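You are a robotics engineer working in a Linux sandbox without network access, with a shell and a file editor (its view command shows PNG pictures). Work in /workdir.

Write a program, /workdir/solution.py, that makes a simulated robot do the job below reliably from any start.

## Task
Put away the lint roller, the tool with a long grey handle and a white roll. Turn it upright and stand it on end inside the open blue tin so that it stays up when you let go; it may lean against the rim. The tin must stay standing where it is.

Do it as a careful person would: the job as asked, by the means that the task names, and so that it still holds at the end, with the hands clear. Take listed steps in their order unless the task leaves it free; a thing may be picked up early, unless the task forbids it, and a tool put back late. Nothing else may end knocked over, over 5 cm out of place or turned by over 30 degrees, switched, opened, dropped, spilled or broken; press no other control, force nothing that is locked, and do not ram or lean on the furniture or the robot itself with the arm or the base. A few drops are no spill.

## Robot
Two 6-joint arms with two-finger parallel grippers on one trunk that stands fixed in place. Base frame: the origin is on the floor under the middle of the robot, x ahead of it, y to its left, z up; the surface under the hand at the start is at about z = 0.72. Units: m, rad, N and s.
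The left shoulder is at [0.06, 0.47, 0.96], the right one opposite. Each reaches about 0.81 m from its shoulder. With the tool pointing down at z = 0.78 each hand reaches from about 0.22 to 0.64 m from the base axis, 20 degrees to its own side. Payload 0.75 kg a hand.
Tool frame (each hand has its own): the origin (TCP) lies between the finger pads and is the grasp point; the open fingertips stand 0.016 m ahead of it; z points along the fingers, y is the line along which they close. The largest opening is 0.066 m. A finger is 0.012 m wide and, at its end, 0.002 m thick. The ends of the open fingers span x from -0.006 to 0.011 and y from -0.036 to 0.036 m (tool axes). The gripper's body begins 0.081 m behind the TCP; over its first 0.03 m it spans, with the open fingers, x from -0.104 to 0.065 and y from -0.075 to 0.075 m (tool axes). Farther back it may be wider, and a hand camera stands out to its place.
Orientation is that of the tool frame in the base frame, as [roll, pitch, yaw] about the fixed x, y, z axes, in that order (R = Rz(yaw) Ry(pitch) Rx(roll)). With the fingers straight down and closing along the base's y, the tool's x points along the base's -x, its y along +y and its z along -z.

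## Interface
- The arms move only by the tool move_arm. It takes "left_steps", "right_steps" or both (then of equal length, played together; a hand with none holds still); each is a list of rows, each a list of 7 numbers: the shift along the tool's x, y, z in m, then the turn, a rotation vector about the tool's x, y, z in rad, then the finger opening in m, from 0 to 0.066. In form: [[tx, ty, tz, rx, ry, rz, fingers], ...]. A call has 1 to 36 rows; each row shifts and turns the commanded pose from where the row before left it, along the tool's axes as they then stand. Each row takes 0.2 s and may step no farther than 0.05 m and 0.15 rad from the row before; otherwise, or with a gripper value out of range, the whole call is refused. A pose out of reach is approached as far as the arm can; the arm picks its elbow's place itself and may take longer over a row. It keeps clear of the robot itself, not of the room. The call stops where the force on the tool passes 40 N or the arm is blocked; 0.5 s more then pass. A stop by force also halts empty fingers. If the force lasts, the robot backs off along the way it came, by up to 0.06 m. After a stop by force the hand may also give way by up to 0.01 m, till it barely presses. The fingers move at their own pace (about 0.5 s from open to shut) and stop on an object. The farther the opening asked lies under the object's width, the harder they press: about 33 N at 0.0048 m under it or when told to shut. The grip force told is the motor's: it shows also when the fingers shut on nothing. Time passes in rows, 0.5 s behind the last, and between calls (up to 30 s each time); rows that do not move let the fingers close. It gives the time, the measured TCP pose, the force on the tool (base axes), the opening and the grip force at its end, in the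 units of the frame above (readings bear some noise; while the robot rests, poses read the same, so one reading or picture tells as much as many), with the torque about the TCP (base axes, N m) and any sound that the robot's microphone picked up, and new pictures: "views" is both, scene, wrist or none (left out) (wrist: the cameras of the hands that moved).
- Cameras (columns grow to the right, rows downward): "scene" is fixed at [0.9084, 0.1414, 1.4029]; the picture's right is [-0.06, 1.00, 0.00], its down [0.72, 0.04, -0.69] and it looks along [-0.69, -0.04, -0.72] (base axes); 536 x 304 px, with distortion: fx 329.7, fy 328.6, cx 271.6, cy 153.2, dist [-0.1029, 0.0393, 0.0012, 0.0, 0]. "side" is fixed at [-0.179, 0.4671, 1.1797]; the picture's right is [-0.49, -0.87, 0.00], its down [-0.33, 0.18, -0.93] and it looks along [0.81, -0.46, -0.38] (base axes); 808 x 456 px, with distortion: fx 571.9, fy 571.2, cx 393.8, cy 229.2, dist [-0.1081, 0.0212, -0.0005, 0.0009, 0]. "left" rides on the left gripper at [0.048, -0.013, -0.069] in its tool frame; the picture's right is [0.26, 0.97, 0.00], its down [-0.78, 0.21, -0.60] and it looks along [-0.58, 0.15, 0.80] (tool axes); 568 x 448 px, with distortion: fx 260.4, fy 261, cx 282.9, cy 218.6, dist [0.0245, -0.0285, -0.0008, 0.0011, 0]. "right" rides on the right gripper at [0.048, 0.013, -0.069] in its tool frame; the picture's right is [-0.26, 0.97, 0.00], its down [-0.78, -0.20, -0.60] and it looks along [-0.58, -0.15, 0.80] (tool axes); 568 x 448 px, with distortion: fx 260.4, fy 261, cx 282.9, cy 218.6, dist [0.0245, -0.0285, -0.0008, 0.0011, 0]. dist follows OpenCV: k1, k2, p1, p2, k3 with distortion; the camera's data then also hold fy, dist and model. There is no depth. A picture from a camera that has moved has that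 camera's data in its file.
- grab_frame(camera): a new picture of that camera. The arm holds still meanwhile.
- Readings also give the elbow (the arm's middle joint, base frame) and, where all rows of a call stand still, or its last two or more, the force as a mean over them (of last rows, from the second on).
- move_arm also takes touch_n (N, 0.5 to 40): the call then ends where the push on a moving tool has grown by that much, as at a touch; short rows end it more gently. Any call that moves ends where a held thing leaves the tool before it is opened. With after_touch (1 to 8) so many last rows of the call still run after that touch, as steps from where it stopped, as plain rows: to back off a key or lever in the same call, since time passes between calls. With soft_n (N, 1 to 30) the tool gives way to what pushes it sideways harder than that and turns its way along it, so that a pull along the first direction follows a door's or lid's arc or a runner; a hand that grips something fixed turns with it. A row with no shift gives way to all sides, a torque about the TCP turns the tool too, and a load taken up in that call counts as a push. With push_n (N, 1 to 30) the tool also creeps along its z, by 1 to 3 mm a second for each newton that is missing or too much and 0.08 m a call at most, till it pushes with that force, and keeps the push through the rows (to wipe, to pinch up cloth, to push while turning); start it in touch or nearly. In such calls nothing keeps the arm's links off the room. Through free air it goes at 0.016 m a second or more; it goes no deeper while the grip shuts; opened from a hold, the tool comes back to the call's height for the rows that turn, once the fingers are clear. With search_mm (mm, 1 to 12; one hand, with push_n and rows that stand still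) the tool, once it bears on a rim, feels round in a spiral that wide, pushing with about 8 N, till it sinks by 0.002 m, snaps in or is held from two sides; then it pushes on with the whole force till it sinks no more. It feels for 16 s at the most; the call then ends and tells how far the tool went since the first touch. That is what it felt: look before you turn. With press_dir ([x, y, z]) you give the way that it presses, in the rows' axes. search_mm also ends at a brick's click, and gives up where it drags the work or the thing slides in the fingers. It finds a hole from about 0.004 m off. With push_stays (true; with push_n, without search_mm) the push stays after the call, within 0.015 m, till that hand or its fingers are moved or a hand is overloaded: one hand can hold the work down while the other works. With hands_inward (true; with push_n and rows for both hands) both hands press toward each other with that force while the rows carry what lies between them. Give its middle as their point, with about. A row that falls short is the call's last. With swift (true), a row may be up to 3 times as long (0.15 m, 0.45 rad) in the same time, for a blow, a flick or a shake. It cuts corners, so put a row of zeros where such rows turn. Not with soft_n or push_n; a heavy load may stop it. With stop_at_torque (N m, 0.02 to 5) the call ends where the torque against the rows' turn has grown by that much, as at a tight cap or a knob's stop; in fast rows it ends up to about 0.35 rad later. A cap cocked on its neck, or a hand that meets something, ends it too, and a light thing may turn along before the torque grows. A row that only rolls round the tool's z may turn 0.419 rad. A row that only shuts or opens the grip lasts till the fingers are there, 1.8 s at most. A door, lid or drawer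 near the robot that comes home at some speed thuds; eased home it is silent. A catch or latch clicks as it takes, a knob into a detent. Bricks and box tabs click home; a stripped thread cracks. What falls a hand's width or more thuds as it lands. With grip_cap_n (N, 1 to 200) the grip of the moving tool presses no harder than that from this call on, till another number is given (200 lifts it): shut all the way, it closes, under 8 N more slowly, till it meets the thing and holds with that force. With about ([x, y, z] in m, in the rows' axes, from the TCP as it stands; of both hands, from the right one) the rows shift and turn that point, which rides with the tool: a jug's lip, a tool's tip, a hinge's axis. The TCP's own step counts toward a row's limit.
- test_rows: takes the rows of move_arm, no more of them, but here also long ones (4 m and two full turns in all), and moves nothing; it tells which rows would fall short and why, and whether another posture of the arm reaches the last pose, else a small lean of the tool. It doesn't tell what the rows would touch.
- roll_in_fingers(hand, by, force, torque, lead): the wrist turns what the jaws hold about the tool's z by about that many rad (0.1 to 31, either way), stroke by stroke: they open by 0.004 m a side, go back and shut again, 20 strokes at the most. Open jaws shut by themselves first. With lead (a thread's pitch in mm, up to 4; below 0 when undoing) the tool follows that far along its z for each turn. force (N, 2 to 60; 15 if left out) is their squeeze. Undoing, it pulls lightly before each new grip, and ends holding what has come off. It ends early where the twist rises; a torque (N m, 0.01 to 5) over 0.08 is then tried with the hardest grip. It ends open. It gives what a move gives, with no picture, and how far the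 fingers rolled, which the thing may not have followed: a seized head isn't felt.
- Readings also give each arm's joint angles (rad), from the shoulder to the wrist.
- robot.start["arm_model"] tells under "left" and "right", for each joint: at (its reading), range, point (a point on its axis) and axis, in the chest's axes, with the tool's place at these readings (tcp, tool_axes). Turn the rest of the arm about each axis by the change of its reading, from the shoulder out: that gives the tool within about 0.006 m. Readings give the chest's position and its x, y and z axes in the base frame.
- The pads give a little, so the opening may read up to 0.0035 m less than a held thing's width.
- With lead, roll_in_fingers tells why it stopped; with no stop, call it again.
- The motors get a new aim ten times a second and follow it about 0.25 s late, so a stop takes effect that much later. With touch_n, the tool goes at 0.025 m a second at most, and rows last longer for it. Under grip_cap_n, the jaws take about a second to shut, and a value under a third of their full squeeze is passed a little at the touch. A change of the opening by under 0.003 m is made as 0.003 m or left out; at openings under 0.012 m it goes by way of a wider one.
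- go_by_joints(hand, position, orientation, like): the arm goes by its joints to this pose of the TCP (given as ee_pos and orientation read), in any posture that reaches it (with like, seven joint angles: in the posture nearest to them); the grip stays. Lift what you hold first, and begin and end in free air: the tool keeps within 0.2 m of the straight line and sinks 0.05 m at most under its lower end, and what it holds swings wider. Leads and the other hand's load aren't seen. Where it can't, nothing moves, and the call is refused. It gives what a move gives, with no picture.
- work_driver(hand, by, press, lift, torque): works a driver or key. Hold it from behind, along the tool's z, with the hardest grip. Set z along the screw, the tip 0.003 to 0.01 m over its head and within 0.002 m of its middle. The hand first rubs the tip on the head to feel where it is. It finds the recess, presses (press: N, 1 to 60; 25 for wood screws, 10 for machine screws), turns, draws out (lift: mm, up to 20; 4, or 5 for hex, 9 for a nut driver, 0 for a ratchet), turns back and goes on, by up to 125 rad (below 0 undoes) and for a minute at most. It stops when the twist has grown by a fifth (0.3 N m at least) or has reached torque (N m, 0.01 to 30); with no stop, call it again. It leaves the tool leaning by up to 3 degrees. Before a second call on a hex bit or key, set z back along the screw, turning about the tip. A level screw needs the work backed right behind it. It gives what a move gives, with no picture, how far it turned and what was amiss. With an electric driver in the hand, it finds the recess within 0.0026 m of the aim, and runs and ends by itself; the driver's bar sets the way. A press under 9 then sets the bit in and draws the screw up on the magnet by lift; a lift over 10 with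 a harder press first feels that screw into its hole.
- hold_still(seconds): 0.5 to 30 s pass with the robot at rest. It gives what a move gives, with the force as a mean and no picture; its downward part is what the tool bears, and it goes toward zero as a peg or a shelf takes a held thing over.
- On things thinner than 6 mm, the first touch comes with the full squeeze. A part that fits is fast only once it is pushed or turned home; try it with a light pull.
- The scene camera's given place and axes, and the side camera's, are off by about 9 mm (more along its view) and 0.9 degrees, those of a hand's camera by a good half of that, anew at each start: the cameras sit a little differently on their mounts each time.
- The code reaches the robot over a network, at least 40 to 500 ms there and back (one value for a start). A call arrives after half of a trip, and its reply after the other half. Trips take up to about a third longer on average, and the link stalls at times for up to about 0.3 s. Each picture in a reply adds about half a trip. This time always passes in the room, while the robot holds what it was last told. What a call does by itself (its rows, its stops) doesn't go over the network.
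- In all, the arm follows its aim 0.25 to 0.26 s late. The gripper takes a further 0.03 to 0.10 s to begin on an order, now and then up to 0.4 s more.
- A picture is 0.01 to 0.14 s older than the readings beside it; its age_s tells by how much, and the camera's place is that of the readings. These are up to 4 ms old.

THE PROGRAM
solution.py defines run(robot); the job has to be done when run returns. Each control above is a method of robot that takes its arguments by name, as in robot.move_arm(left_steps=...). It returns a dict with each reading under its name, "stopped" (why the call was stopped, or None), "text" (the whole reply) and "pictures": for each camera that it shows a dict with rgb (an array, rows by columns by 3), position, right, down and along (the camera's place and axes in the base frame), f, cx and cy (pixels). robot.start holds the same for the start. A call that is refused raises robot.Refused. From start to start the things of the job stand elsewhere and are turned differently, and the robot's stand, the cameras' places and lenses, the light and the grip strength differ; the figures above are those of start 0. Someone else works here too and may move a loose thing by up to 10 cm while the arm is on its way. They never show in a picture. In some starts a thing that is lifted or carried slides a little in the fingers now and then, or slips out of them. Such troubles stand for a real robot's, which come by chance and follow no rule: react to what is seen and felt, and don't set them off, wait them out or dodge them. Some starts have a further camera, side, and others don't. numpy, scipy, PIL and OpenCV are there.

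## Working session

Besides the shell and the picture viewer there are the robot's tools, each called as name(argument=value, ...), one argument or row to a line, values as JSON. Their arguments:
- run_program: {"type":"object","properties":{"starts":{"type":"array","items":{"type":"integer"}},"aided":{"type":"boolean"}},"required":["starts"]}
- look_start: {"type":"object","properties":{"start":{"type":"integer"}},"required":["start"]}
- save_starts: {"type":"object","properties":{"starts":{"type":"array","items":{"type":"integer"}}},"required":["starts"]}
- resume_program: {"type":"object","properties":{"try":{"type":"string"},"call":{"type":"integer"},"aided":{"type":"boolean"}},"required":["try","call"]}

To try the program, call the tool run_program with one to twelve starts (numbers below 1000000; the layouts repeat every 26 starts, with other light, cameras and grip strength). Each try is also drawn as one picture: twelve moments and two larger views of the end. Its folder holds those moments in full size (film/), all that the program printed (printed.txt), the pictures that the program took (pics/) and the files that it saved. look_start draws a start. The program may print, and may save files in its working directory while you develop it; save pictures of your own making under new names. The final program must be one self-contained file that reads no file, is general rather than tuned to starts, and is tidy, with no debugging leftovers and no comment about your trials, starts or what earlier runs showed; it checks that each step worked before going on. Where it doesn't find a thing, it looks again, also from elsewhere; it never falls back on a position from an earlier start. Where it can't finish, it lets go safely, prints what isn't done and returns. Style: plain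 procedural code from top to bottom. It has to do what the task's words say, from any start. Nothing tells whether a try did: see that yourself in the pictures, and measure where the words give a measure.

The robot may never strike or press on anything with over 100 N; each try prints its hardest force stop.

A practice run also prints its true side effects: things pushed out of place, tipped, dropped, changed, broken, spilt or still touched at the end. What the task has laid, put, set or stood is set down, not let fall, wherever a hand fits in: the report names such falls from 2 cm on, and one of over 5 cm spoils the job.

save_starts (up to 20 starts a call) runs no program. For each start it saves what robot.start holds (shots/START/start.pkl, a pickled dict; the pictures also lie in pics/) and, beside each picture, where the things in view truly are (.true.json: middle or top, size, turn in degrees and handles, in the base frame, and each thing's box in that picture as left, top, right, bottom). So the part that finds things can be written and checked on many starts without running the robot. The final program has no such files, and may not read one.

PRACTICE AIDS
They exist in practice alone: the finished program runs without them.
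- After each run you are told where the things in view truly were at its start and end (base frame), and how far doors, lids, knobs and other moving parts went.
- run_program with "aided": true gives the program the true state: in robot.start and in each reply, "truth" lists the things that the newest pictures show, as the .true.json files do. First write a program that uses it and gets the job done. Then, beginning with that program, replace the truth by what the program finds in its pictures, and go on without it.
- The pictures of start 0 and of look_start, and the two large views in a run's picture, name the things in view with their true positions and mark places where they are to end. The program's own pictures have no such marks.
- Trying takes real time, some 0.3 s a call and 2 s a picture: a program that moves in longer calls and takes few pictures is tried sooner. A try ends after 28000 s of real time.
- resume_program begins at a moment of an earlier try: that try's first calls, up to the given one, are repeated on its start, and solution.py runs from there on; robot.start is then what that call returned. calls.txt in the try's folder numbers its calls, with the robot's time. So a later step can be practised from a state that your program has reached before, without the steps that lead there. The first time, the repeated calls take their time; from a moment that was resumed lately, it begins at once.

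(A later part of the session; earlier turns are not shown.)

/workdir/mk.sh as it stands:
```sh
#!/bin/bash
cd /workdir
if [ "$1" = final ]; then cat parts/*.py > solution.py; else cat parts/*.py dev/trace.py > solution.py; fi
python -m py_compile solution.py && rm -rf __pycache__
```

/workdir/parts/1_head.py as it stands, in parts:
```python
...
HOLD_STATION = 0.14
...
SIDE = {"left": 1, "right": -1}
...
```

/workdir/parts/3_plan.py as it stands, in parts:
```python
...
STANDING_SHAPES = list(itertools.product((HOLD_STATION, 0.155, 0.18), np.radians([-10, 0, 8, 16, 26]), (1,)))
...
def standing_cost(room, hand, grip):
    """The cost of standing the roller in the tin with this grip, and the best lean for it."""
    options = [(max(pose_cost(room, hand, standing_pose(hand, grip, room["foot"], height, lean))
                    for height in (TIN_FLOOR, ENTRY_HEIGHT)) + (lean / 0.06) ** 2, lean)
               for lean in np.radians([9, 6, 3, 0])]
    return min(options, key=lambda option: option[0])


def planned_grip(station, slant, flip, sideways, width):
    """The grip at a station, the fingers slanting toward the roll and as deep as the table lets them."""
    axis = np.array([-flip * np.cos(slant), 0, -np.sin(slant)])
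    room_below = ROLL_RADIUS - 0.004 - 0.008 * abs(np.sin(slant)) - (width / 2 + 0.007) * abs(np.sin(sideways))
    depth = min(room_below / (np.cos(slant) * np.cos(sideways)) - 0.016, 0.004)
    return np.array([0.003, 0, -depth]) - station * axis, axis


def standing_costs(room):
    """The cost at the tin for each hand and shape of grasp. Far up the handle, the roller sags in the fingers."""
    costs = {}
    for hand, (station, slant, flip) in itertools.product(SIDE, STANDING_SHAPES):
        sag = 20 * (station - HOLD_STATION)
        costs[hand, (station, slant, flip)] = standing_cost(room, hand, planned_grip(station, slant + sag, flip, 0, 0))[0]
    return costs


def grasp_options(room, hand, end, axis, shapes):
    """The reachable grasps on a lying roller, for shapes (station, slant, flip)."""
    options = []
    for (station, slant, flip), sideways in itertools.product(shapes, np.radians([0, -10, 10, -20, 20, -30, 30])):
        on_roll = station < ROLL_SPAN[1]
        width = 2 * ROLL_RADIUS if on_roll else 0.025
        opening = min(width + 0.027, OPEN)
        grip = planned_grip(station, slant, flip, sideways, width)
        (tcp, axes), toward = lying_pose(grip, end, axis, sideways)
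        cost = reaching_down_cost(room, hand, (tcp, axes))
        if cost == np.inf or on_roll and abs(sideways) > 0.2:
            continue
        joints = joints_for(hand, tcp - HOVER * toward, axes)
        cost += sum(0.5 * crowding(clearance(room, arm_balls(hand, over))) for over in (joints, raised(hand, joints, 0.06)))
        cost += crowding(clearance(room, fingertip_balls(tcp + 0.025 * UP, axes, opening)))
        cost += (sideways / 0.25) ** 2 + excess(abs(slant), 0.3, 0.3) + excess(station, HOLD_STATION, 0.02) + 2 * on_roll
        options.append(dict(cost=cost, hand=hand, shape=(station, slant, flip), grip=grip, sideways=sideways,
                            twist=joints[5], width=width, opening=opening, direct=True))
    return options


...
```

```bash
cd /workdir && cat parts/5_job.py dev/trace.py dev/t_plan.py dev/t_room.py dev/replay.py dev/lib.py dev/common.py dev/sh.sh
```

```text
# ---------------------------------------------------------------- the job

def stands_in(roller, tin):
    offset = roller["place"] - tin["place"]
    return np.hypot(*offset[:2]) < TIN_RADIUS - 0.01 and offset[2] < 0.03 and roller["axes"][2, 2] > 0.85


def grasp_posture(plan, roller, error, above):
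    """The posture so far above the planned grasp, allowing for the error of the tool's read pose."""
    (tcp, axes), toward = lying_pose(plan["grip"], roller["place"], roller["axes"][:, 2], plan["sideways"])
    return within_reach(plan["hand"], tcp - above * toward - error[:3], turn(-error[3:]) @ axes, plan["twist"])


def displacement(roller, earlier):
    return np.linalg.norm(roller_balls(roller["place"], roller["axes"][:, 2])
                          - roller_balls(earlier["place"], earlier["axes"][:, 2]), axis=1).max()


def take_roller(state, room, plan, roller):
    """Come down on the roller step by step, looking each time, and shut the fingers; True if they hold it."""
    hand, planned, error = plan["hand"], roller, np.zeros(6)
    over = waypoint(room, hand, grasp_posture(plan, roller, error, HOVER), joints_read(state["reading"], hand))
    if not travel(state, hand, over, BRISK):
        return False
    # A tilted hand can go the last bit only once its lower finger has come in.
    steps = [HOVER, 0.028, 0.002 + 0.01 * abs(np.tan(plan["sideways"]))]
    for _ in range(9):
        if not travel(state, hand, grasp_posture(plan, roller, error, steps[0]), STEADY if steps[0] == HOVER else GENTLE):
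            return False
        roller, error = see_lying(state, hand, roller)
        if not roller or displacement(roller, planned) > 0.025:
            print("The roller is not where it was; looking for it again.")
            return False
        tcp, axes, _ = arm_pose(hand, grasp_posture(plan, roller, error, steps[0]))
        along, aside, deeper = np.abs((tcp - tool_read(state["reading"], hand)[0]) @ axes)
        if max(0.6 * along, aside, deeper) < 0.004 + 0.15 * steps[0]:
            steps.pop(0)
            set_fingers(state, hand, plan["opening"] if steps else plan["width"] + 0.008)
        if not steps:
            travel(state, hand, grasp_posture(plan, roller, error, 0), GENTLE)
            set_fingers(state, hand, 0)
            return abs(state["reading"][hand + "_finger_gap"] - plan["width"]) < 0.009
    return False


def lift_roller(state, hand, grip):
    """Raise the hand till the roller is seen to hang free; gives the grip as it is then."""
    for _ in range(3):
        if not shift(state, hand, 0.06 * UP):
            break
        grip = see_held(state, hand, grip)[1] or grip
        if held_pose(tool_read(state["reading"], hand), grip)[0][2] > TABLE_Z + ROLL_RADIUS + 0.015:
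            break
    return grip


def carry(state, room, hand, grip, posture):
    """Bring the held roller to a posture by a clear way; True if it arrives in the fingers."""
    over = waypoint(room, hand, joints_read(state["reading"], hand), posture, grip)
    return travel(state, hand, over, STEADY) and travel(state, hand, posture, STEADY) and holding(state, hand)


def lay_down(state, room, plan, grip, roller):
    """Lay the held roller where it can be taken well, else where it lay: the roll first, then the handle."""
    hand = plan["hand"]
    places = laying_places(room) + [(1000, roller["place"], roller["axes"][:, 2])]
    laying = best_laying(room, hand, plan["grip"], places)
    end, axes = laying["end"], laying["pose"][1]
    twist = joints_for(hand, *laying["pose"])[5]
    if not carry(state, room, hand, grip, within_reach(hand, end + HOVER * UP - axes @ grip[0], axes, twist)):
        return
    for above, share in ((0.025, 1), (0, 0.95), (0, 0.5), (-0.002, 0)):
        if share > 0.5:
            grip = see_held(state, hand, grip)[1] or grip
        axis = axes @ grip[1]
        pitch = np.arcsin(axis[2])
        levelled = turn((pitch - share * max(pitch, 0)) * unit(np.cross(UP, axis))) @ axes
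        if not travel(state, hand, within_reach(hand, end + above * UP - levelled @ grip[0], axes, twist), GENTLE):
            return
    set_fingers(state, hand, plan["opening"])


def standing_posture(room, hand, grip, height):
    lean = standing_cost(room, hand, grip)[1]
    return joints_for(hand, *standing_pose(hand, grip, room["foot"], height, lean))


def stand_in_tin(state, room, hand, grip):
    """Turn the held roller upright over the tin, lower it by what the cameras show, and let it go on the floor."""
    if standing_cost(room, hand, grip)[0] > 100:
        return grip
    if not carry(state, room, hand, grip, raised(hand, standing_posture(room, hand, grip, CARRY_HEIGHT), 0)):
        return grip
    distances, height, landings = itertools.cycle((0.25, 0.2, 0.3)), CARRY_HEIGHT, 0
    travel(state, OTHER[hand], watching_posture(OTHER[hand], room["foot"], next(distances)), BRISK)
    for _ in range(16):
        tin, seen = see_held(state, hand, grip)
        if not holding(state, hand):
            return grip
        if tin:
            room["foot"], grip = tin["place"], seen
        elif height > TIN_HEIGHT:
            travel(state, OTHER[hand], watching_posture(OTHER[hand], room["foot"], next(distances)), BRISK)
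            continue
        end, axis = held_pose(tool_read(state["reading"], hand), grip)
        height = end[2] - room["foot"][2]
        if height > TIN_HEIGHT and standing_cost(room, hand, grip)[0] > 100:
            return grip
        wanted = held_pose(arm_pose(hand, standing_posture(room, hand, grip, height)), grip)
        miss = np.abs(roller_balls(end, axis) - roller_balls(*wanted))[:3, :2].max()
        if miss < 0.025 and height < TIN_FLOOR + 0.007 * (1 + min(landings, 2)) and landings:
            set_fingers(state, hand, OPEN)
            return grip
        if height > TIN_HEIGHT + 0.01:
            height = ENTRY_HEIGHT if miss > 0.006 or height > ENTRY_HEIGHT + 0.015 else height - 0.05
        elif miss < 0.025 and landings < 4:
            height = max(height - 0.05 * (miss < 0.01), TIN_FLOOR - 0.001)
            landings += height < TIN_FLOOR
        else:
            shift(state, hand, (CARRY_HEIGHT - height) * UP)
            height, landings = CARRY_HEIGHT, 0
            continue
        travel(state, hand, standing_posture(room, hand, grip, height), GENTLE)
    shift(state, hand, (CARRY_HEIGHT - height) * UP)
    return grip


def withdraw(state, room, hand):
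    """Draw the open hand back along its fingers, then up and away to its resting place."""
    set_fingers(state, hand, state["opening"][hand] or OPEN)
    shift(state, hand, -0.09 * tool_read(state["reading"], hand)[1][:, 2])
    state["opening"][hand] = OPEN
    rest = resting_posture(hand, REST_SWING)
    travel(state, hand, waypoint(room, hand, joints_read(state["reading"], hand), rest), STEADY)
    travel(state, hand, rest, BRISK)


def run(robot):
    start = robot.start
    state = dict(robot=robot, reading=start, mount={}, opening={hand: OPEN for hand in SIDE},
                 aim={hand: joints_read(start, hand) for hand in SIDE},
                 fixed=[camera for camera in start["pictures"] if camera not in SIDE])
    for hand in SIDE:
        calibrate(state, hand, start["pictures"][hand])
    for _ in range(5):
        views, tin, roller = survey(state)
        if not tin or not roller:
            print("Not done: I cannot find the", "lint roller." if tin else "blue tin.")
            return
        if stands_in(roller, tin):
            print("The lint roller stands in the tin.")
            return
        room = room_map(views, roller, tin)
        plan = make_plan(room, roller)
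        if plan["cost"] == np.inf:
            print("Not done: the lint roller or the tin is out of reach.")
            return
        hand = plan["hand"]
        if take_roller(state, room, plan, roller):
            grip = lift_roller(state, hand, plan["grip"])
            if holding(state, hand) and plan["direct"]:
                grip = stand_in_tin(state, room, hand, grip)
            if holding(state, hand):
                travel(state, OTHER[hand], resting_posture(OTHER[hand], REST_SWING), BRISK)
                lay_down(state, room, plan, grip, roller)
        withdraw(state, room, hand)
    print("Not done: the lint roller is not in the tin.")


# ================= development tracing (not part of the final program)
import pickle as _pk, time as _time
np.set_printoptions(precision=3, suppress=True, linewidth=220)
_LOG, _OUT = [], []
def _say(*a): _OUT.append(' '.join(str(x) for x in a))
class _Spy:
    def __init__(s, r): s.r = r; s.start = r.start; s.Refused = r.Refused; s.keep('start', {}, r.start); s.truth = {}
    def keep(s, name, kw, rep):
        d = {k: v for k, v in rep.items() if k != 'pictures'}
        d['pictures'] = {c: {k: v for k, v in p.items() if k != 'rgb'} for c, p in rep.get('pictures', {}).items()}
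        _LOG.append((name, kw, d))
    def __getattr__(s, name):
        def f(**kw):
            rep = getattr(s.r, name)(**kw); s.keep(name, kw, rep)
            for t in rep.get('truth') or []: s.truth[t['name']] = t
            if rep.get('stopped'): _say('   !! STOP', rep['stopped'][:200])
            return rep
        return f
_S = {}
def _wrap(name, after):
    f = globals()[name]
    def g(*a, **k):
        pre = _S.get('state') and {h: joints_read(_S['state']['reading'], h) for h in SIDE}
        t0 = _time.process_time(); r = f(*a, **k); after(r, pre, _time.process_time() - t0, *a, **k); return r
    globals()[name] = g
def _hd(): return '#%d %.1f' % (len(_LOG) - 1, _LOG[-1][2].get('clock', 0))
def _a_travel(r, pre, dt, state, hand, target, pace):
    now = joints_read(state['reading'], hand); p = tool_read(state['reading'], hand)
    _say(_hd(), 'travel', hand[0], 'to', arm_pose(hand, target)[0], 'dp', np.round(1000 * (p[0] - arm_pose(hand, target)[0])), 'way', target - pre[hand], 'lead', np.round(1000 * (state['aim'][hand] - now)), 'F %.0f' % np.linalg.norm(state['reading'][hand + '_wrist_force']), 'st %.3f' % np.linalg.norm(wrist_from_shoulder(hand, *p)), 'gap', state['reading'][hand + '_finger_gap'], 'j5', state['reading'][hand + '_joint angles'][4])
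def _tr(): 
    t = _S['state']['robot'].truth; r = t.get('lint roller'); n = t.get('pegs tin')
    return ('TRUE c', r['centre'], 'yaw', r.get('yaw'), 'tilt', r.get('tilt'), 'tin', n and n['centre']) if r else ()
def _rol(r): return ('c', r['place'] + 0.1085 * r['axes'][:, 2], 'ax', r['axes'][:, 2], 'seen', r['seen']) if r else ('None',)
def _a_survey(r, pre, dt, state): _say(_hd(), 'survey %.1fs' % dt, 'tin', r[1] and (r[1]['place'], r[1]['seen']), *_rol(r[2]), *_tr(), 'mounts', list(state['mount']))
def _a_best(r, pre, dt, fits): _S['best'] = r; _S['all'] = [f[2]['seen'] if f[2] else None for f in fits]
def _a_lying(r, pre, dt, state, hand, roller): _say(_hd(), 'lying %.1fs' % dt, *_rol(r[0]), 'err', r[0] and np.round(r[1] * [1e3, 1e3, 1e3, 57, 57, 57], 1), 'all', _S['all'], *_tr())
def _a_held(r, pre, dt, state, hand, grip):
    v, tin, rol = _S['best']
    _say(_hd(), 'held %.1fs' % dt, 'grip', r[1], 'end-foot', tin and rol and np.round(1000 * (rol['place'] - tin['place'])), *_rol(rol), 'tin', tin and (tin['place'], tin['seen']), 'all', _S['all'], *_tr())
def _a_plan(r, pre, dt, room, roller): _say('plan %.1fs' % dt, r)
def _a_fing(r, pre, dt, state, hand, opening): _say(_hd(), 'fingers', hand, opening, state['reading'][hand + '_finger_gap'], state['reading'][hand + '_grip_force'])
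def _a_cal(r, pre, dt, state, *a): _S['state'] = state
for _n, _f in dict(travel=_a_travel, survey=_a_survey, best_roller=_a_best, see_lying=_a_lying, see_held=_a_held, make_plan=_a_plan, set_fingers=_a_fing, calibrate=_a_cal).items(): _wrap(_n, _f)
_run = run
def run(robot):
    _LOG.clear(); _OUT.clear(); _S.clear()
    try: _run(_Spy(robot))
    finally:
        open('trace.txt', 'w').write('\n'.join(_OUT) + '\n'); _pk.dump(_LOG, open('log.pkl', 'wb'))
from lib import *
import time,pickle
ims=[]
for s in range(int(sys.argv[1]),int(sys.argv[2])):
    d,t=load(s)
    views=[fixed_view(d['pictures'][c]) for c in ('scene','side') if (c!='side' or len(sys.argv)<4)]
    for h in ('left','right'):
        m=mount_error(d['pictures'][h],toolof(d,h))
        views.append(hand_view(d['pictures'][h],toolof(d,h),np.zeros(6) if m is None else m))
    views,tin,rol=fit_found(views,[search_tin(views),search_lying_roller(views)])
    t0=time.time(); room=room_map(views,rol,tin); t1=time.time(); p=make_plan(room,rol); t2=time.time()
    if p['cost']<np.inf:
        h=p['hand']; q=grasp_posture(p,rol,np.zeros(6),0); pose=arm_pose(h,q)[:2]
        lay=None if p['direct'] else best_laying(room,h,p['grip'],laying_places(room))
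        low=raised(h,q,0.06); far=raised(h,standing_posture(room,h,p['grip'],CARRY_HEIGHT),0) if p['direct'] else joints_for(h,lay['pose'][0]+HOVER*UP,lay['pose'][1])
        t3=time.time(); w=waypoint(room,h,low,far,p['grip']); t4=time.time()
        path=np.vstack([np.linspace(low,w,20),np.linspace(w,far,20)]); B=[roller_balls(*held_pose(arm_pose(h,j),p['grip'])) for j in path]
        print(s,h[0],'cost %.1f'%p['cost'],'st %.3f sl %.0f fl %d side %.0f'%(p['shape'][0],np.degrees(p['shape'][1]),p['shape'][2],np.degrees(p['sideways'])),'q',q[3:],'str %.3f clr %.3f'%(np.linalg.norm(wrist_from_shoulder(h,*pose)),clearance(room,arm_balls(h,q))),'stand',np.round(standing_cost(room,h,p['grip']),2),'path rol %.3f arm %.3f top %.2f over %.2f'%(min(clearance(room,b) for b in B),min(clearance(room,arm_balls(h,j)) for j in path),max(b[:,2].min() for b in B)-.72,room['near_side']-min(b[2,0] for b in B)),lay and (round(lay['cost'],1),lay['end']),'%.1f %.1fs'%(t2-t1,t4-t3))
    else: print(s,'NO PLAN')
from lib import *
from replay import *
ims=[]
for name in sys.argv[1:]:
    L=load_run(name); st=state_at(globals(),L,3); views,tin,rol=survey(st); t=truth_at(L,3)
    room=room_map(views,rol,tin)
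    H=(room['distance']<0).sum(2); im=cv2.applyColorMap((H*12).astype(np.uint8),cv2.COLORMAP_JET); im=cv2.resize(im,None,fx=4,fy=4,interpolation=0)
    px=lambda P:(int((P[1]+0.55)*400+1),int((P[0]-0.2)*400+1))
    for n,th in t.items():
        if 'size' in th and 'centre' in th:
            a=np.radians(th['yaw']); u=heading(a)*th['size'][0]/2; w=heading(a+np.pi/2)*th['size'][1]/2; c=np.array(th['centre'])
            cv2.polylines(im,[np.array([px(c+u+w),px(c+u-w),px(c-u-w),px(c-u+w)])],True,(255,255,255),1)
    cv2.putText(im,name,(5,20),0,0.6,(255,255,255),2); ims.append(im)
    ims+= [cv2.resize(draw(v,[tin,rol]),(355,280)) for v in views[:2]]
cv2.imwrite('z.png',np.vstack([np.hstack(ims[i:i+3]) for i in range(0,len(ims),3)]))
import pickle,glob,json,cv2,numpy as np
def load_run(name):
    d='/workdir/runs/'+name; L=pickle.load(open(d+'/log.pkl','rb'))
    files=sorted(f for f in glob.glob(d+'/pics/*.png')); k=[f for f in files if '/000_' not in f]
    for i,(n,kw,r) in enumerate(L):
        for c,p in r.get('pictures',{}).items():
            f=d+'/pics/000_%s.png'%c if i==0 else k.pop(0)
            assert f.endswith(c+'.png'),(f,c); p['file']=f
    return L
def pic(p): return dict(p,rgb=cv2.imread(p['file'])[:,:,::-1].copy())
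class Fake:
    """replays from call i on"""
    def __init__(s,L,i): s.L,s.i=L,i
    def __getattr__(s,name):
        def f(**kw):
            n,k,r=s.L[s.i]; s.i+=1; assert n==name,(n,name,s.i-1)
            return dict(r,pictures={c:pic(p) for c,p in r.get('pictures',{}).items()})
        return f
def state_at(g,L,i):
    """state whose next call is call i"""
    start=dict(L[0][2],pictures={c:pic(p) for c,p in L[0][2]['pictures'].items()})
    st=dict(robot=Fake(L,i),reading=start,mount={},opening={h:g['OPEN'] for h in g['SIDE']},aim={},fixed=[c for c in start['pictures'] if c not in g['SIDE']],stops=0)
    for h in g['SIDE']: g['calibrate'](st,h,start['pictures'][h])
    st['reading']=[r for n,k,r in L[:i] if 'left_ee_pos' in r][-1]
    return st
def truth_at(L,i):
    T={}
    for n,k,r in L[:i+1]:
        for t in r.get('truth') or []: T[t['name']]=t
    return T
import glob,sys
sys.path.insert(0,'/workdir/dev')
from common import *
src=''.join(open(f).read() for f in sorted(glob.glob('/workdir/parts/*.py')))
exec(compile(src,'parts','exec'))
np.set_printoptions(precision=3,suppress=True,linewidth=200)
def toolof(d,h): return np.array(d[h+'_ee_pos']),Rot.from_euler('xyz',d[h+'_orientation']).as_matrix()
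def draw(view,things,k=1,crop=None):
    im=view['picture']['rgb'][:,:,::-1].copy(); im=cv2.resize(im,None,fx=k,fy=k,interpolation=cv2.INTER_CUBIC); allp=[]
    for t in things:
        if t is None: continue
        P,N=round_outline(t,view['place']) if 'wall' in t else finger_outline(view['place'])
        px,ins=project(view,P); allp.append(px[ins])
        for u in px[ins]: cv2.circle(im,tuple(int(round(a)) for a in ((u+.5)*k-.5)),1,(0,255,0) if t['colour']!='blue' else (0,255,255),-1)
    return im
import pickle,json,glob,numpy as np,cv2
def load(s):
    d=pickle.load(open(f'/workdir/shots/{s}/start.pkl','rb'))
    things={}
    for f in glob.glob(f'/workdir/shots/{s}/pics/*.true.json'):
        for t in json.load(open(f))['things']:
            things.setdefault(t['name'],t)
    return d,things
def box(s,cam,name):
    for t in json.load(open(f'/workdir/shots/{s}/pics/000_{cam}.true.json'))['things']:
        if t['name']==name: return t.get('box')
def tile(ims,cols):
    h=max(i.shape[0] for i in ims); w=max(i.shape[1] for i in ims)
    rows=(len(ims)+cols-1)//cols
    M=np.zeros((rows*h,cols*w,3),np.uint8)
    for k,i in enumerate(ims):
        M[k//cols*h:k//cols*h+i.shape[0],k%cols*w:k%cols*w+i.shape[1]]=i
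    return M
from scipy.spatial.transform import Rotation as Rot
def proj(p,P):
    c=(np.asarray(P,float)-p['position'])@np.array([p['right'],p['down'],p['along']]).T
    x,y=c[...,0]/c[...,2],c[...,1]/c[...,2]; k1,k2,p1,p2,k3=p['dist']; r=x*x+y*y; g=1+k1*r+k2*r*r
    return np.stack([p['f']*(x*g+2*p1*x*y+p2*(r+2*x*x))+p['cx'],p['fy']*(y*g+p1*(r+2*y*y)+2*p2*x*y)+p['cy']],-1)
#!/bin/bash
# short trace: no travel lines
grep -v ' travel ' /workdir/runs/$1/trace.txt | sed 's/np.float64//g; s/array//g; s/  */ /g; s/ tin (.*all/ all/; s/ tin \[.*\]//' | cut -c1-${2:-260}
```

View /workdir/start0/pics/000_scene.png

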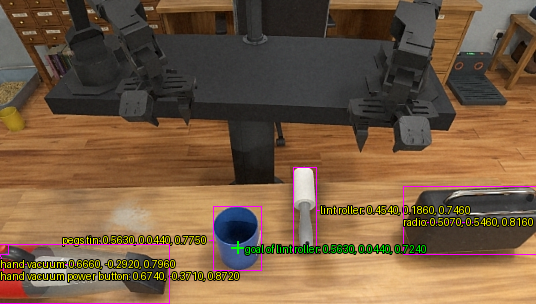

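```bash
cd /workdir && python - <<'E'
p='parts/3_plan.py'; s=open(p).read()
old=s[s.index("    costs = {}\n"):s.index("def grasp_options")]
new='''    return {(hand, (station, slant, flip)): max(standing_cost(room, hand, planned_grip(station, slant + sag, flip, 0, 0))[0]
                                                for sag in {0, 12 * (station - HOLD_STATION)})
            for hand, (station, slant, flip) in itertools.product(SIDE, STANDING_SHAPES)}


'''
s=s.replace(old,new); open(p,'w').write(s)
E
cd dev && time python t_plan.py 0 26
```

```text
0 l cost 2.1 st 0.140 sl 16 fl 1 side -10 q [-0.3    1.234 -0.367] str 0.543 clr 0.040 stand [0.84 0.  ] path rol 0.024 arm 0.065 top 0.26 over -0.01 None 0.3 0.1s
1 l cost 2.4 st 0.140 sl 8 fl 1 side 0 q [0.011 0.518 3.095] str 0.401 clr 0.031 stand [1.99 0.05] path rol 0.030 arm 0.030 top 0.21 over 0.01 None 0.3 0.1s
2 l cost 4.5 st 0.140 sl 0 fl 1 side -10 q [ 0.104  0.463 -1.925] str 0.387 clr 0.030 stand [2.78 0.05] path rol 0.028 arm 0.032 top 0.22 over 0.01 None 0.3 0.1s
3 l cost 1.6 st 0.140 sl 26 fl 1 side 10 q [0.4   0.659 1.954] str 0.546 clr 0.029 stand [0.11 0.  ] path rol 0.030 arm 0.043 top 0.19 over -0.00 None 0.2 0.1s
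4 l cost 2.0 st 0.140 sl 16 fl 1 side 10 q [0.345 1.134 0.631] str 0.540 clr 0.041 stand [0.84 0.  ] path rol 0.036 arm 0.093 top 0.23 over -0.00 None 0.3 0.1s
5 l cost 1.1 st 0.140 sl 26 fl 1 side 0 q [0.727 0.715 1.19 ] str 0.423 clr 0.024 stand [0.32 0.  ] path rol 0.039 arm 0.047 top 0.25 over 0.01 None 0.3 0.1s
6 l cost 3.2 st 0.140 sl 8 fl 1 side -10 q [-0.225  1.212 -0.206] str 0.554 clr 0.041 stand [1.64 0.05] path rol 0.038 arm 0.054 top 0.25 over -0.01 None 0.3 0.1s
7 l cost 5.2 st 0.140 sl 0 fl 1 side 10 q [0.17  1.114 0.392] str 0.571 clr 0.041 stand [2.78 0.05] path rol 0.041 arm 0.101 top 0.26 over 0.01 None 0.2 0.1s
8 l cost 8.6 st 0.140 sl 0 fl -1 side -10 q [0.011 0.994 1.481] str 0.566 clr 0.042 stand [1.53 0.  ] path rol 0.044 arm 0.055 top 0.09 over -0.00 (np.float64(0.6), array([0.467, 0.296, 0.745])) 1.8 0.1s
9 l cost 1.7 st 0.140 sl 16 fl 1 side 0 q [0.09  1.317 0.29 ] str 0.542 clr 0.044 stand [1.37 0.05] path rol 0.038 arm 0.104 top 0.25 over -0.01 None 0.3 0.1s
10 r cost 7.7 st 0.155 sl 26 fl 1 side 30 q [0.517 0.505 1.447] str 0.563 clr 0.030 stand [0.22 0.  ] path rol 0.031 arm 0.042 top 0.18 over -0.00 None 0.2 0.1s
11 l cost 1.7 st 0.140 sl 16 fl 1 side 0 q [0.058 0.5   2.994] str 0.455 clr 0.044 stand [1.27 0.  ] path rol 0.027 arm 0.102 top 0.18 over -0.00 None 0.3 0.1s
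12 l cost 9.8 st 0.140 sl -20 fl 1 side -10 q [ 0.33   0.676 -1.27 ] str 0.523 clr 0.042 stand [ inf 0.16] path rol 0.050 arm 0.083 top 0.09 over 0.03 (np.float64(4.8), array([0.579, 0.146, 0.745])) 0.7 0.1s
13 l cost 0.6 st 0.140 sl 26 fl 1 side 0 q [0.638 0.715 1.594] str 0.484 clr 0.043 stand [0.34 0.  ] path rol 0.035 arm 0.075 top 0.22 over 0.01 None 0.3 0.1s
14 l cost 0.6 st 0.140 sl 26 fl 1 side 0 q [0.626 0.825 1.136] str 0.445 clr 0.032 stand [0.32 0.  ] path rol 0.038 arm 0.066 top 0.24 over 0.01 None 0.3 0.1s
15 l cost 1.1 st 0.140 sl 26 fl 1 side -10 q [0.793 0.692 1.749] str 0.461 clr 0.040 stand [0.11 0.  ] path rol 0.027 arm 0.100 top 0.21 over -0.00 None 0.3 0.1s
16 l cost 5.6 st 0.155 sl 26 fl 1 side 20 q [-0.875  0.477 -2.384] str 0.466 clr 0.035 stand [2.19 0.  ] path rol 0.032 arm 0.059 top 0.23 over 0.00 None 0.3 0.1s
17 l cost 6.7 st 0.140 sl 0 fl 1 side 10 q [ 0.169  1.29  -0.464] str 0.577 clr 0.020 stand [2.78 0.05] path rol 0.036 arm 0.011 top 0.26 over 0.01 None 0.2 0.1s
18 l cost 1.1 st 0.155 sl 16 fl 1 side 0 q [0.379 0.812 1.109] str 0.432 clr 0.031 stand [0.52 0.  ] path rol 0.035 arm 0.089 top 0.24 over -0.00 None 0.3 0.1s
19 l cost 0.9 st 0.140 sl 26 fl 1 side 0 q [0.648 0.521 1.806] str 0.448 clr 0.033 stand [0.32 0.  ] path rol 0.032 arm 0.037 top 0.23 over 0.01 None 0.3 0.1s
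20 l cost 2.0 st 0.140 sl 8 fl 1 side 0 q [0.06  0.592 2.844] str 0.427 clr 0.045 stand [1.99 0.05] path rol 0.028 arm 0.082 top 0.19 over 0.01 None 0.3 0.1s
21 l cost 2.9 st 0.140 sl 16 fl 1 side 0 q [0.068 0.595 2.951] str 0.486 clr 0.044 stand [2.87 0.05] path rol 0.030 arm 0.069 top 0.18 over 0.01 None 0.2 0.1s
22 l cost 5.3 st 0.140 sl 8 fl 1 side -20 q [-0.363  0.952 -0.85 ] str 0.567 clr 0.036 stand [1.3 0. ] path rol 0.009 arm 0.067 top 0.33 over 0.01 None 0.2 0.1s
23 l cost 0.6 st 0.140 sl 26 fl 1 side 0 q [-0.625  0.709 -1.604] str 0.482 clr 0.043 stand [0.32 0.  ] path rol 0.035 arm 0.054 top 0.22 over -0.00 None 0.3 0.1s
24 l cost 1.2 st 0.155 sl 16 fl 1 side 0 q [-0.07   0.557 -2.945] str 0.467 clr 0.045 stand [0.52 0.  ] path rol 0.030 arm 0.091 top 0.23 over 0.01 None 0.3 0.1s
25 l cost 48.9 st 0.140 sl 0 fl -1 side 0 q [0.014 0.808 1.583] str 0.458 clr 0.042 stand [99.11  0.05] path rol 0.035 arm 0.045 top 0.24 over -0.00 (np.float64(83.8), array([0.553, 0.296, 0.745])) 1.7 0.1s
real	0m32.791s
user	0m31.876s
sys	0m0.904s
```

```bash
cd /workdir && ./mk.sh && wc -l solution.py
```

```text
1067 solution.py
```

run_program(
  starts=[1,10,25],
  aided=true,
)

```text
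start 1: the program ran to its end; ended at 82 s after 49 calls; force stops 0; side effects: none; picture: runs/008_start1/film.png
truly, at the start (base frame, m): lint roller middle [0.435, 0.211, 0.746], turned -34.0 degrees; tin pegs top [0.573, -0.023, 0.724], turned -115.0 degrees; radio tuning knob middle [0.46, 0.444, 0.776], turned to 0.0 degrees (shut 0.0, open 270.0); radio volume knob middle [0.455, 0.491, 0.776], turned to 0.0 degrees (shut 0.0, open 270.0); pegs tin middle [0.573, -0.023, 0.775], turned -115.0 degrees; radio middle [0.501, 0.548, 0.816], turned -84.0 degrees; hand vacuum power button middle [0.648, -0.372, 0.872], slid to -0.0 (shut 0.0, open 0.002); hand vacuum middle [0.64, -0.292, 0.796], turned -84.0 degrees
truly, at the end (base frame, m): lint roller middle [0.677, 0.181, 0.746], turned 75.0 degrees; tin pegs top [0.573, -0.023, 0.724], turned -115.0 degrees; hand vacuum power button middle [0.648, -0.372, 0.872], slid to -0.0 (shut 0.0, open 0.002); hand vacuum middle [0.64, -0.292, 0.796], turned -84.0 degrees; radio tuning knob middle [0.46, 0.444, 0.776], turned to 0.0 degrees (shut 0.0, open 270.0)
truly, parts that move: radio tuning knob turns from 0 (shut) to 270 (open) degrees: 0 at the start, 0 to 0 on the way, 0 at the end; radio volume knob turns from 0 (shut) to 270 (open) degrees: 0 at the start, 0 to 0 on the way, 0 at the end; hand vacuum power button slides from 0 (shut) to 2 (open) mm: -0 at the start, -0 to -0 on the way, -0 at the end
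Not done: the lint roller or the tin is out of reach.

start 10: the program ran to its end; ended at 207 s after 123 calls; force stops 0; side effects: none; picture: runs/008_start10/film.png
truly, at the start (base frame, m): lint roller middle [0.497, 0.074, 0.746], turned 111.0 degrees; tin pegs top [0.465, -0.186, 0.724], turned -89.0 degrees; pegs tin middle [0.465, -0.186, 0.775], turned -89.0 degrees; hand vacuum power button middle [0.626, -0.439, 0.872], slid to -0.0 (shut 0.0, open 0.002)
truly, at the end (base frame, m): lint roller middle [0.465, -0.189, 0.832], turned 80.0 degrees; tin pegs top [0.465, -0.186, 0.724], turned -89.0 degrees; radio tuning knob middle [0.509, 0.391, 0.776], turned to 0.0 degrees (shut 0.0, open 270.0); radio volume knob middle [0.508, 0.438, 0.776], turned to 0.0 degrees (shut 0.0, open 270.0); pegs tin middle [0.465, -0.186, 0.775], turned -89.0 degrees; hand vacuum power button middle [0.626, -0.439, 0.872], slid to -0.0 (shut 0.0, open 0.002); radio middle [0.56, 0.49, 0.816], turned -90.0 degrees; hand vacuum middle [0.626, -0.359, 0.796], turned -90.0 degrees
truly, parts that move: hand vacuum power button slides from 0 (shut) to 2 (open) mm: -0 at the start, -0 to -0 on the way, -0 at the end; radio tuning knob turns from 0 (shut) to 270 (open) degrees: 0 at the start, 0 to 0 on the way, 0 at the end; radio volume knob turns from 0 (shut) to 270 (open) degrees: 0 at the start, 0 to 0 on the way, 0 at the end
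The lint roller stands in the tin.

start 25: the program ran to its end; ended at 242 s after 179 calls; force stops 1, the hardest at 52 N; side effects: none; picture: runs/008_start25/film.png
truly, at the start (base frame, m): lint roller middle [0.454, 0.245, 0.746], turned -117.0 degrees; tin pegs top [0.458, -0.1, 0.724], turned -86.0 degrees; pegs tin middle [0.458, -0.1, 0.775], turned -86.0 degrees; radio tuning knob middle [0.409, 0.408, 0.776], turned to 0.0 degrees (shut 0.0, open 270.0); radio volume knob middle [0.404, 0.454, 0.776], turned to 0.0 degrees (shut 0.0, open 270.0); radio middle [0.449, 0.512, 0.816], turned -84.0 degrees
truly, at the end (base frame, m): lint roller middle [0.502, 0.245, 0.746], turned 55.0 degrees; tin pegs top [0.458, -0.1, 0.724], turned -86.0 degrees; radio tuning knob middle [0.409, 0.408, 0.776], turned to 0.0 degrees (shut 0.0, open 270.0); radio volume knob middle [0.404, 0.454, 0.776], turned to 0.0 degrees (shut 0.0, open 270.0); radio middle [0.449, 0.512, 0.816], turned -84.0 degrees; pegs tin middle [0.458, -0.1, 0.775], turned -86.0 degrees; hand vacuum power button middle [0.713, -0.394, 0.872], slid to -0.0 (shut 0.0, open 0.002)
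truly, parts that move: radio tuning knob turns from 0 (shut) to 270 (open) degrees: 0 at the start, 0 to 0 on the way, 0 at the end; radio volume knob turns from 0 (shut) to 270 (open) degrees: 0 at the start, 0 to 0 on the way, 0 at the end; hand vacuum power button slides from 0 (shut) to 2 (open) mm: -0 at the start, -0 to -0 on the way, -0 at the end
The roller is not where it was; looking for it again.
The roller is not where it was; looking for it again.
Not done: the lint roller is not in the tin.
```

```bash
cd /workdir && sed 's/np.float64//g; s/array//g; s/  */ /g' runs/008_start1/trace.txt | cut -c1-330
```

```text
#1 2.8 travel l to [0.323 0.326 1.06 ] dp [-3. 1. 8.] way [-0.043 -0.671 0.648 0. -0.598 0.454] lead [ 5. -7. 2. -10. -3. 16.] F 14 st 0.321 gap 0.066 j5 -0.01
#2 6.0 travel r to [ 0.323 -0.326 1.06 ] dp [-2. -2. 8.] way [-0.413 -0.913 0.878 -0.003 -0.591 -0.913] lead [ 7. -7. 4. -16. -3. 12.] F 13 st 0.322 gap 0.066 j5 0.012
#7 0.0 survey 0.9s tin (([ 0.574, -0.028, 0.72 ]), ([63., 66., 75., 69.])) c [0.44 0.203 0.746] ax [-0.827 0.562 -0.002] seen [ 81. 0. 118. 75.] TRUE c [0.435, 0.211, 0.746] yaw -34.0 tilt 0 tin [0.573, -0.023, 0.775] mounts ['right']
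plan 0.3s {'cost': (2.2588767123874303), 'hand': 'left', 'shape': (0.14, (0.13962634015954636), 1), 'grip': (([0.142, 0. , 0.015]), ([-0.99 , 0. , -0.139])), 'sideways': (0.0), 'twist': (3.121853903786107), 'width': 0.025, 'opening': 0.052000000000000005, 'direct': True}
#9 17.6 travel l to [0.412 0.222 0.806] dp [ 2. -4. 5.] way [-0.106 1.046 -0.347 -0.005 -0.2 3.131] lead [ 8. 13. -4. -28. -5. 50.] F 12 st 0.406 gap 0.066 j5 -0.023
#10 18.6 travel l to [0.412 0.222 0.806] dp [-0. -1. 1.] way [ 0.011 0.008 0.006 -0.019 0.002 0.059] lead [ 17. 14. 8. -40. 7. 64.] F 6 st 0.405 gap 0.066 j5 -0.024
#14 0.0 lying 0.4s c [0.435 0.205 0.746] ax [-0.829 0.56 -0.003] seen [58. 91. 74.] err [-2.2 0.4 -3.9 0.5 1.2 -1.1] all [([58., 91., 74.]), ([57., 91., 74.])] TRUE c [0.435, 0.211, 0.746] yaw -34.0 tilt 0 tin [0.573, -0.023, 0.775]
#15 22.0 fingers left 0.052000000000000005 0.052 0.1
#16 24.0 travel l to [0.41 0.223 0.773] dp [2. 2. 2.] way [ 0.003 0.064 0.041 -0.003 -0.124 0.024] lead [ 14. 17. 9. -32. -11. 60.] F 8 st 0.396 gap 0.052 j5 -0.033
#20 0.0 lying 0.4s c [0.436 0.205 0.746] ax [-0.825 0.565 -0.005] seen [72. 92. 66.] err [-2.3 0.3 -4.3 0.3 0.5 -1.3] all [([71., 91., 66.]), ([72., 92., 66.])] TRUE c [0.435, 0.211, 0.746] yaw -34.0 tilt 0 tin [0.573, -0.023, 0.775]
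#20 0.0 fingers left 0.052000000000000005 0.052 0.1
#21 27.6 travel l to [0.41 0.224 0.747] dp [3. 2. 1.] way [ 0. 0.07 -0.006 -0.018 -0.054 0.051] lead [ 12. 17. -10. -42. -5. 64.] F 14 st 0.397 gap 0.052 j5 -0.037
#25 0.0 lying 0.4s c [0.436 0.206 0.746] ax [-0.829 0.56 -0.005] seen [73. 88. 64.] err [-2.1 -0.2 -4.6 0.3 0.3 -0.9] all [([73., 88., 64.]), ([73., 88., 64.])] TRUE c [0.435, 0.211, 0.746] yaw -34.0 tilt 0 tin [0.573, -0.023, 0.775]
#26 31.0 fingers left 0.033 0.033 0.1
#27 32.2 travel l to [0.41 0.225 0.746] dp [-0. 2. -0.] way [ 0.001 0.002 0.005 -0.029 0.008 0.052] lead [ 12. 15. 1. -42. 7. 61.] F 4 st 0.396 gap 0.033 j5 -0.03
#28 33.7 fingers left 0 0.0221 33.4
#29 36.7 travel l to [0.41 0.228 0.805] dp [2. 1. 4.] way [-0. -0.148 -0.01 -0.005 0.159 0.004] lead [ 12. -27. -11. -36. 6. 58.] F 13 st 0.398 gap 0.0221 j5 -0.035
#33 0.0 held 0.3s grip (([0.14 , 0.01 , 0.021]), ([-0.988, -0.052, -0.143])) end-foot [-42. 175. 91.] c [0.437 0.209 0.809] ax [-0.835 0.55 -0.011] seen [80. 89. 84.] tin (([ 0.57 , -0.026, 0.72 ]), ([64., 73., 69.])) all [([80., 89., 84.]), ([80., 89., 84.])] TRUE c [0.438, 0.214, 0.81] yaw -34.0 tilt 0 tin [0.573, -0.023, 0.77
#34 40.0 travel l to [0.411 0.228 0.849] dp [1. 0. 4.] way [ 0. -0.084 -0.029 -0.004 0.113 0.006] lead [ 13. -27. -10. -33. 3. 50.] F 12 st 0.405 gap 0.0221 j5 -0.044
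#36 50.2 travel l to [ 0.572 -0.029 1.027] dp [ -8. 41. -48.] way [-0.158 0.358 -0.64 -0.044 -0.984 -3.062] lead [ -31. 73. -122. -650. -241. 9.] F 18 st 0.508 gap 0.0221 j5 -0.63
#37 51.2 travel r to [ 0.323 -0.326 1.06 ] dp [-1. -2. 2.] way [ 0.011 0.033 -0.009 -0.014 0.011 0.021] lead [ 12. 20. -19. -20. 10. 14.] F 13 st 0.320 gap 0.066 j5 0.002
#38 57.2 travel l to [0.565 0.092 0.893] dp [ 33. 110. 15.] way [ 0.04 0.025 0.026 -0.204 0.408 0.661] lead [ -57. 73. -59. -552. -259. -120.] F 13 st 0.493 gap 0.0221 j5 -0.998
#39 58.9 fingers left 0.066 0.066 0.0
#40 64.1 travel l to [0.531 0.192 0.967] dp [ 7. 22. 82.] way [-0.111 -0.221 0.162 -0.041 0.116 -0.01 ] lead [ 42. -4. 8. -453. -253. -274.] F 18 st 0.463 gap 0.066 j5 -1.396
#41 66.6 travel l to [0.539 0.214 1.049] dp [ 6. -12. 70.] way [ 0. -0. 0. 0. 0. 0.] lead [ 37. -3. -13. -444. -132. -334.] F 17 st 0.459 gap 0.066 j5 -1.82
#43 76.2 travel l to [0.323 0.326 1.06 ] dp [ 5. -10. 121.] way [ 0.334 -0.924 0.597 -1.82 -0.275 -1.253] lead [ 475. -157. 402. -744. -532. 107.] F 15 st 0.417 gap 0.066 j5 -0.724
#44 80.6 travel l to [0.323 0.326 1.06 ] dp [ -5. -5. 122.] way [ 0.455 -0.121 0.395 -0.724 -0.492 0.127] lead [ 497. -159. 407. -748. -544. 116.] F 14 st 0.411 gap 0.066 j5 -0.728
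#49 0.0 survey 0.8s tin (([ 0.576, -0.028, 0.72 ]), ([45., 60., 75., 70.])) c [0.679 0.184 0.747] ax [-0.201 -0.979 -0.031] seen [113. 0. 0. 47.] TRUE c [0.677, 0.181, 0.746] yaw 75.0 tilt 72 tin [0.573, -0.023, 0.775] mounts ['right', 'left']
plan 1.0s {'cost': inf}
```

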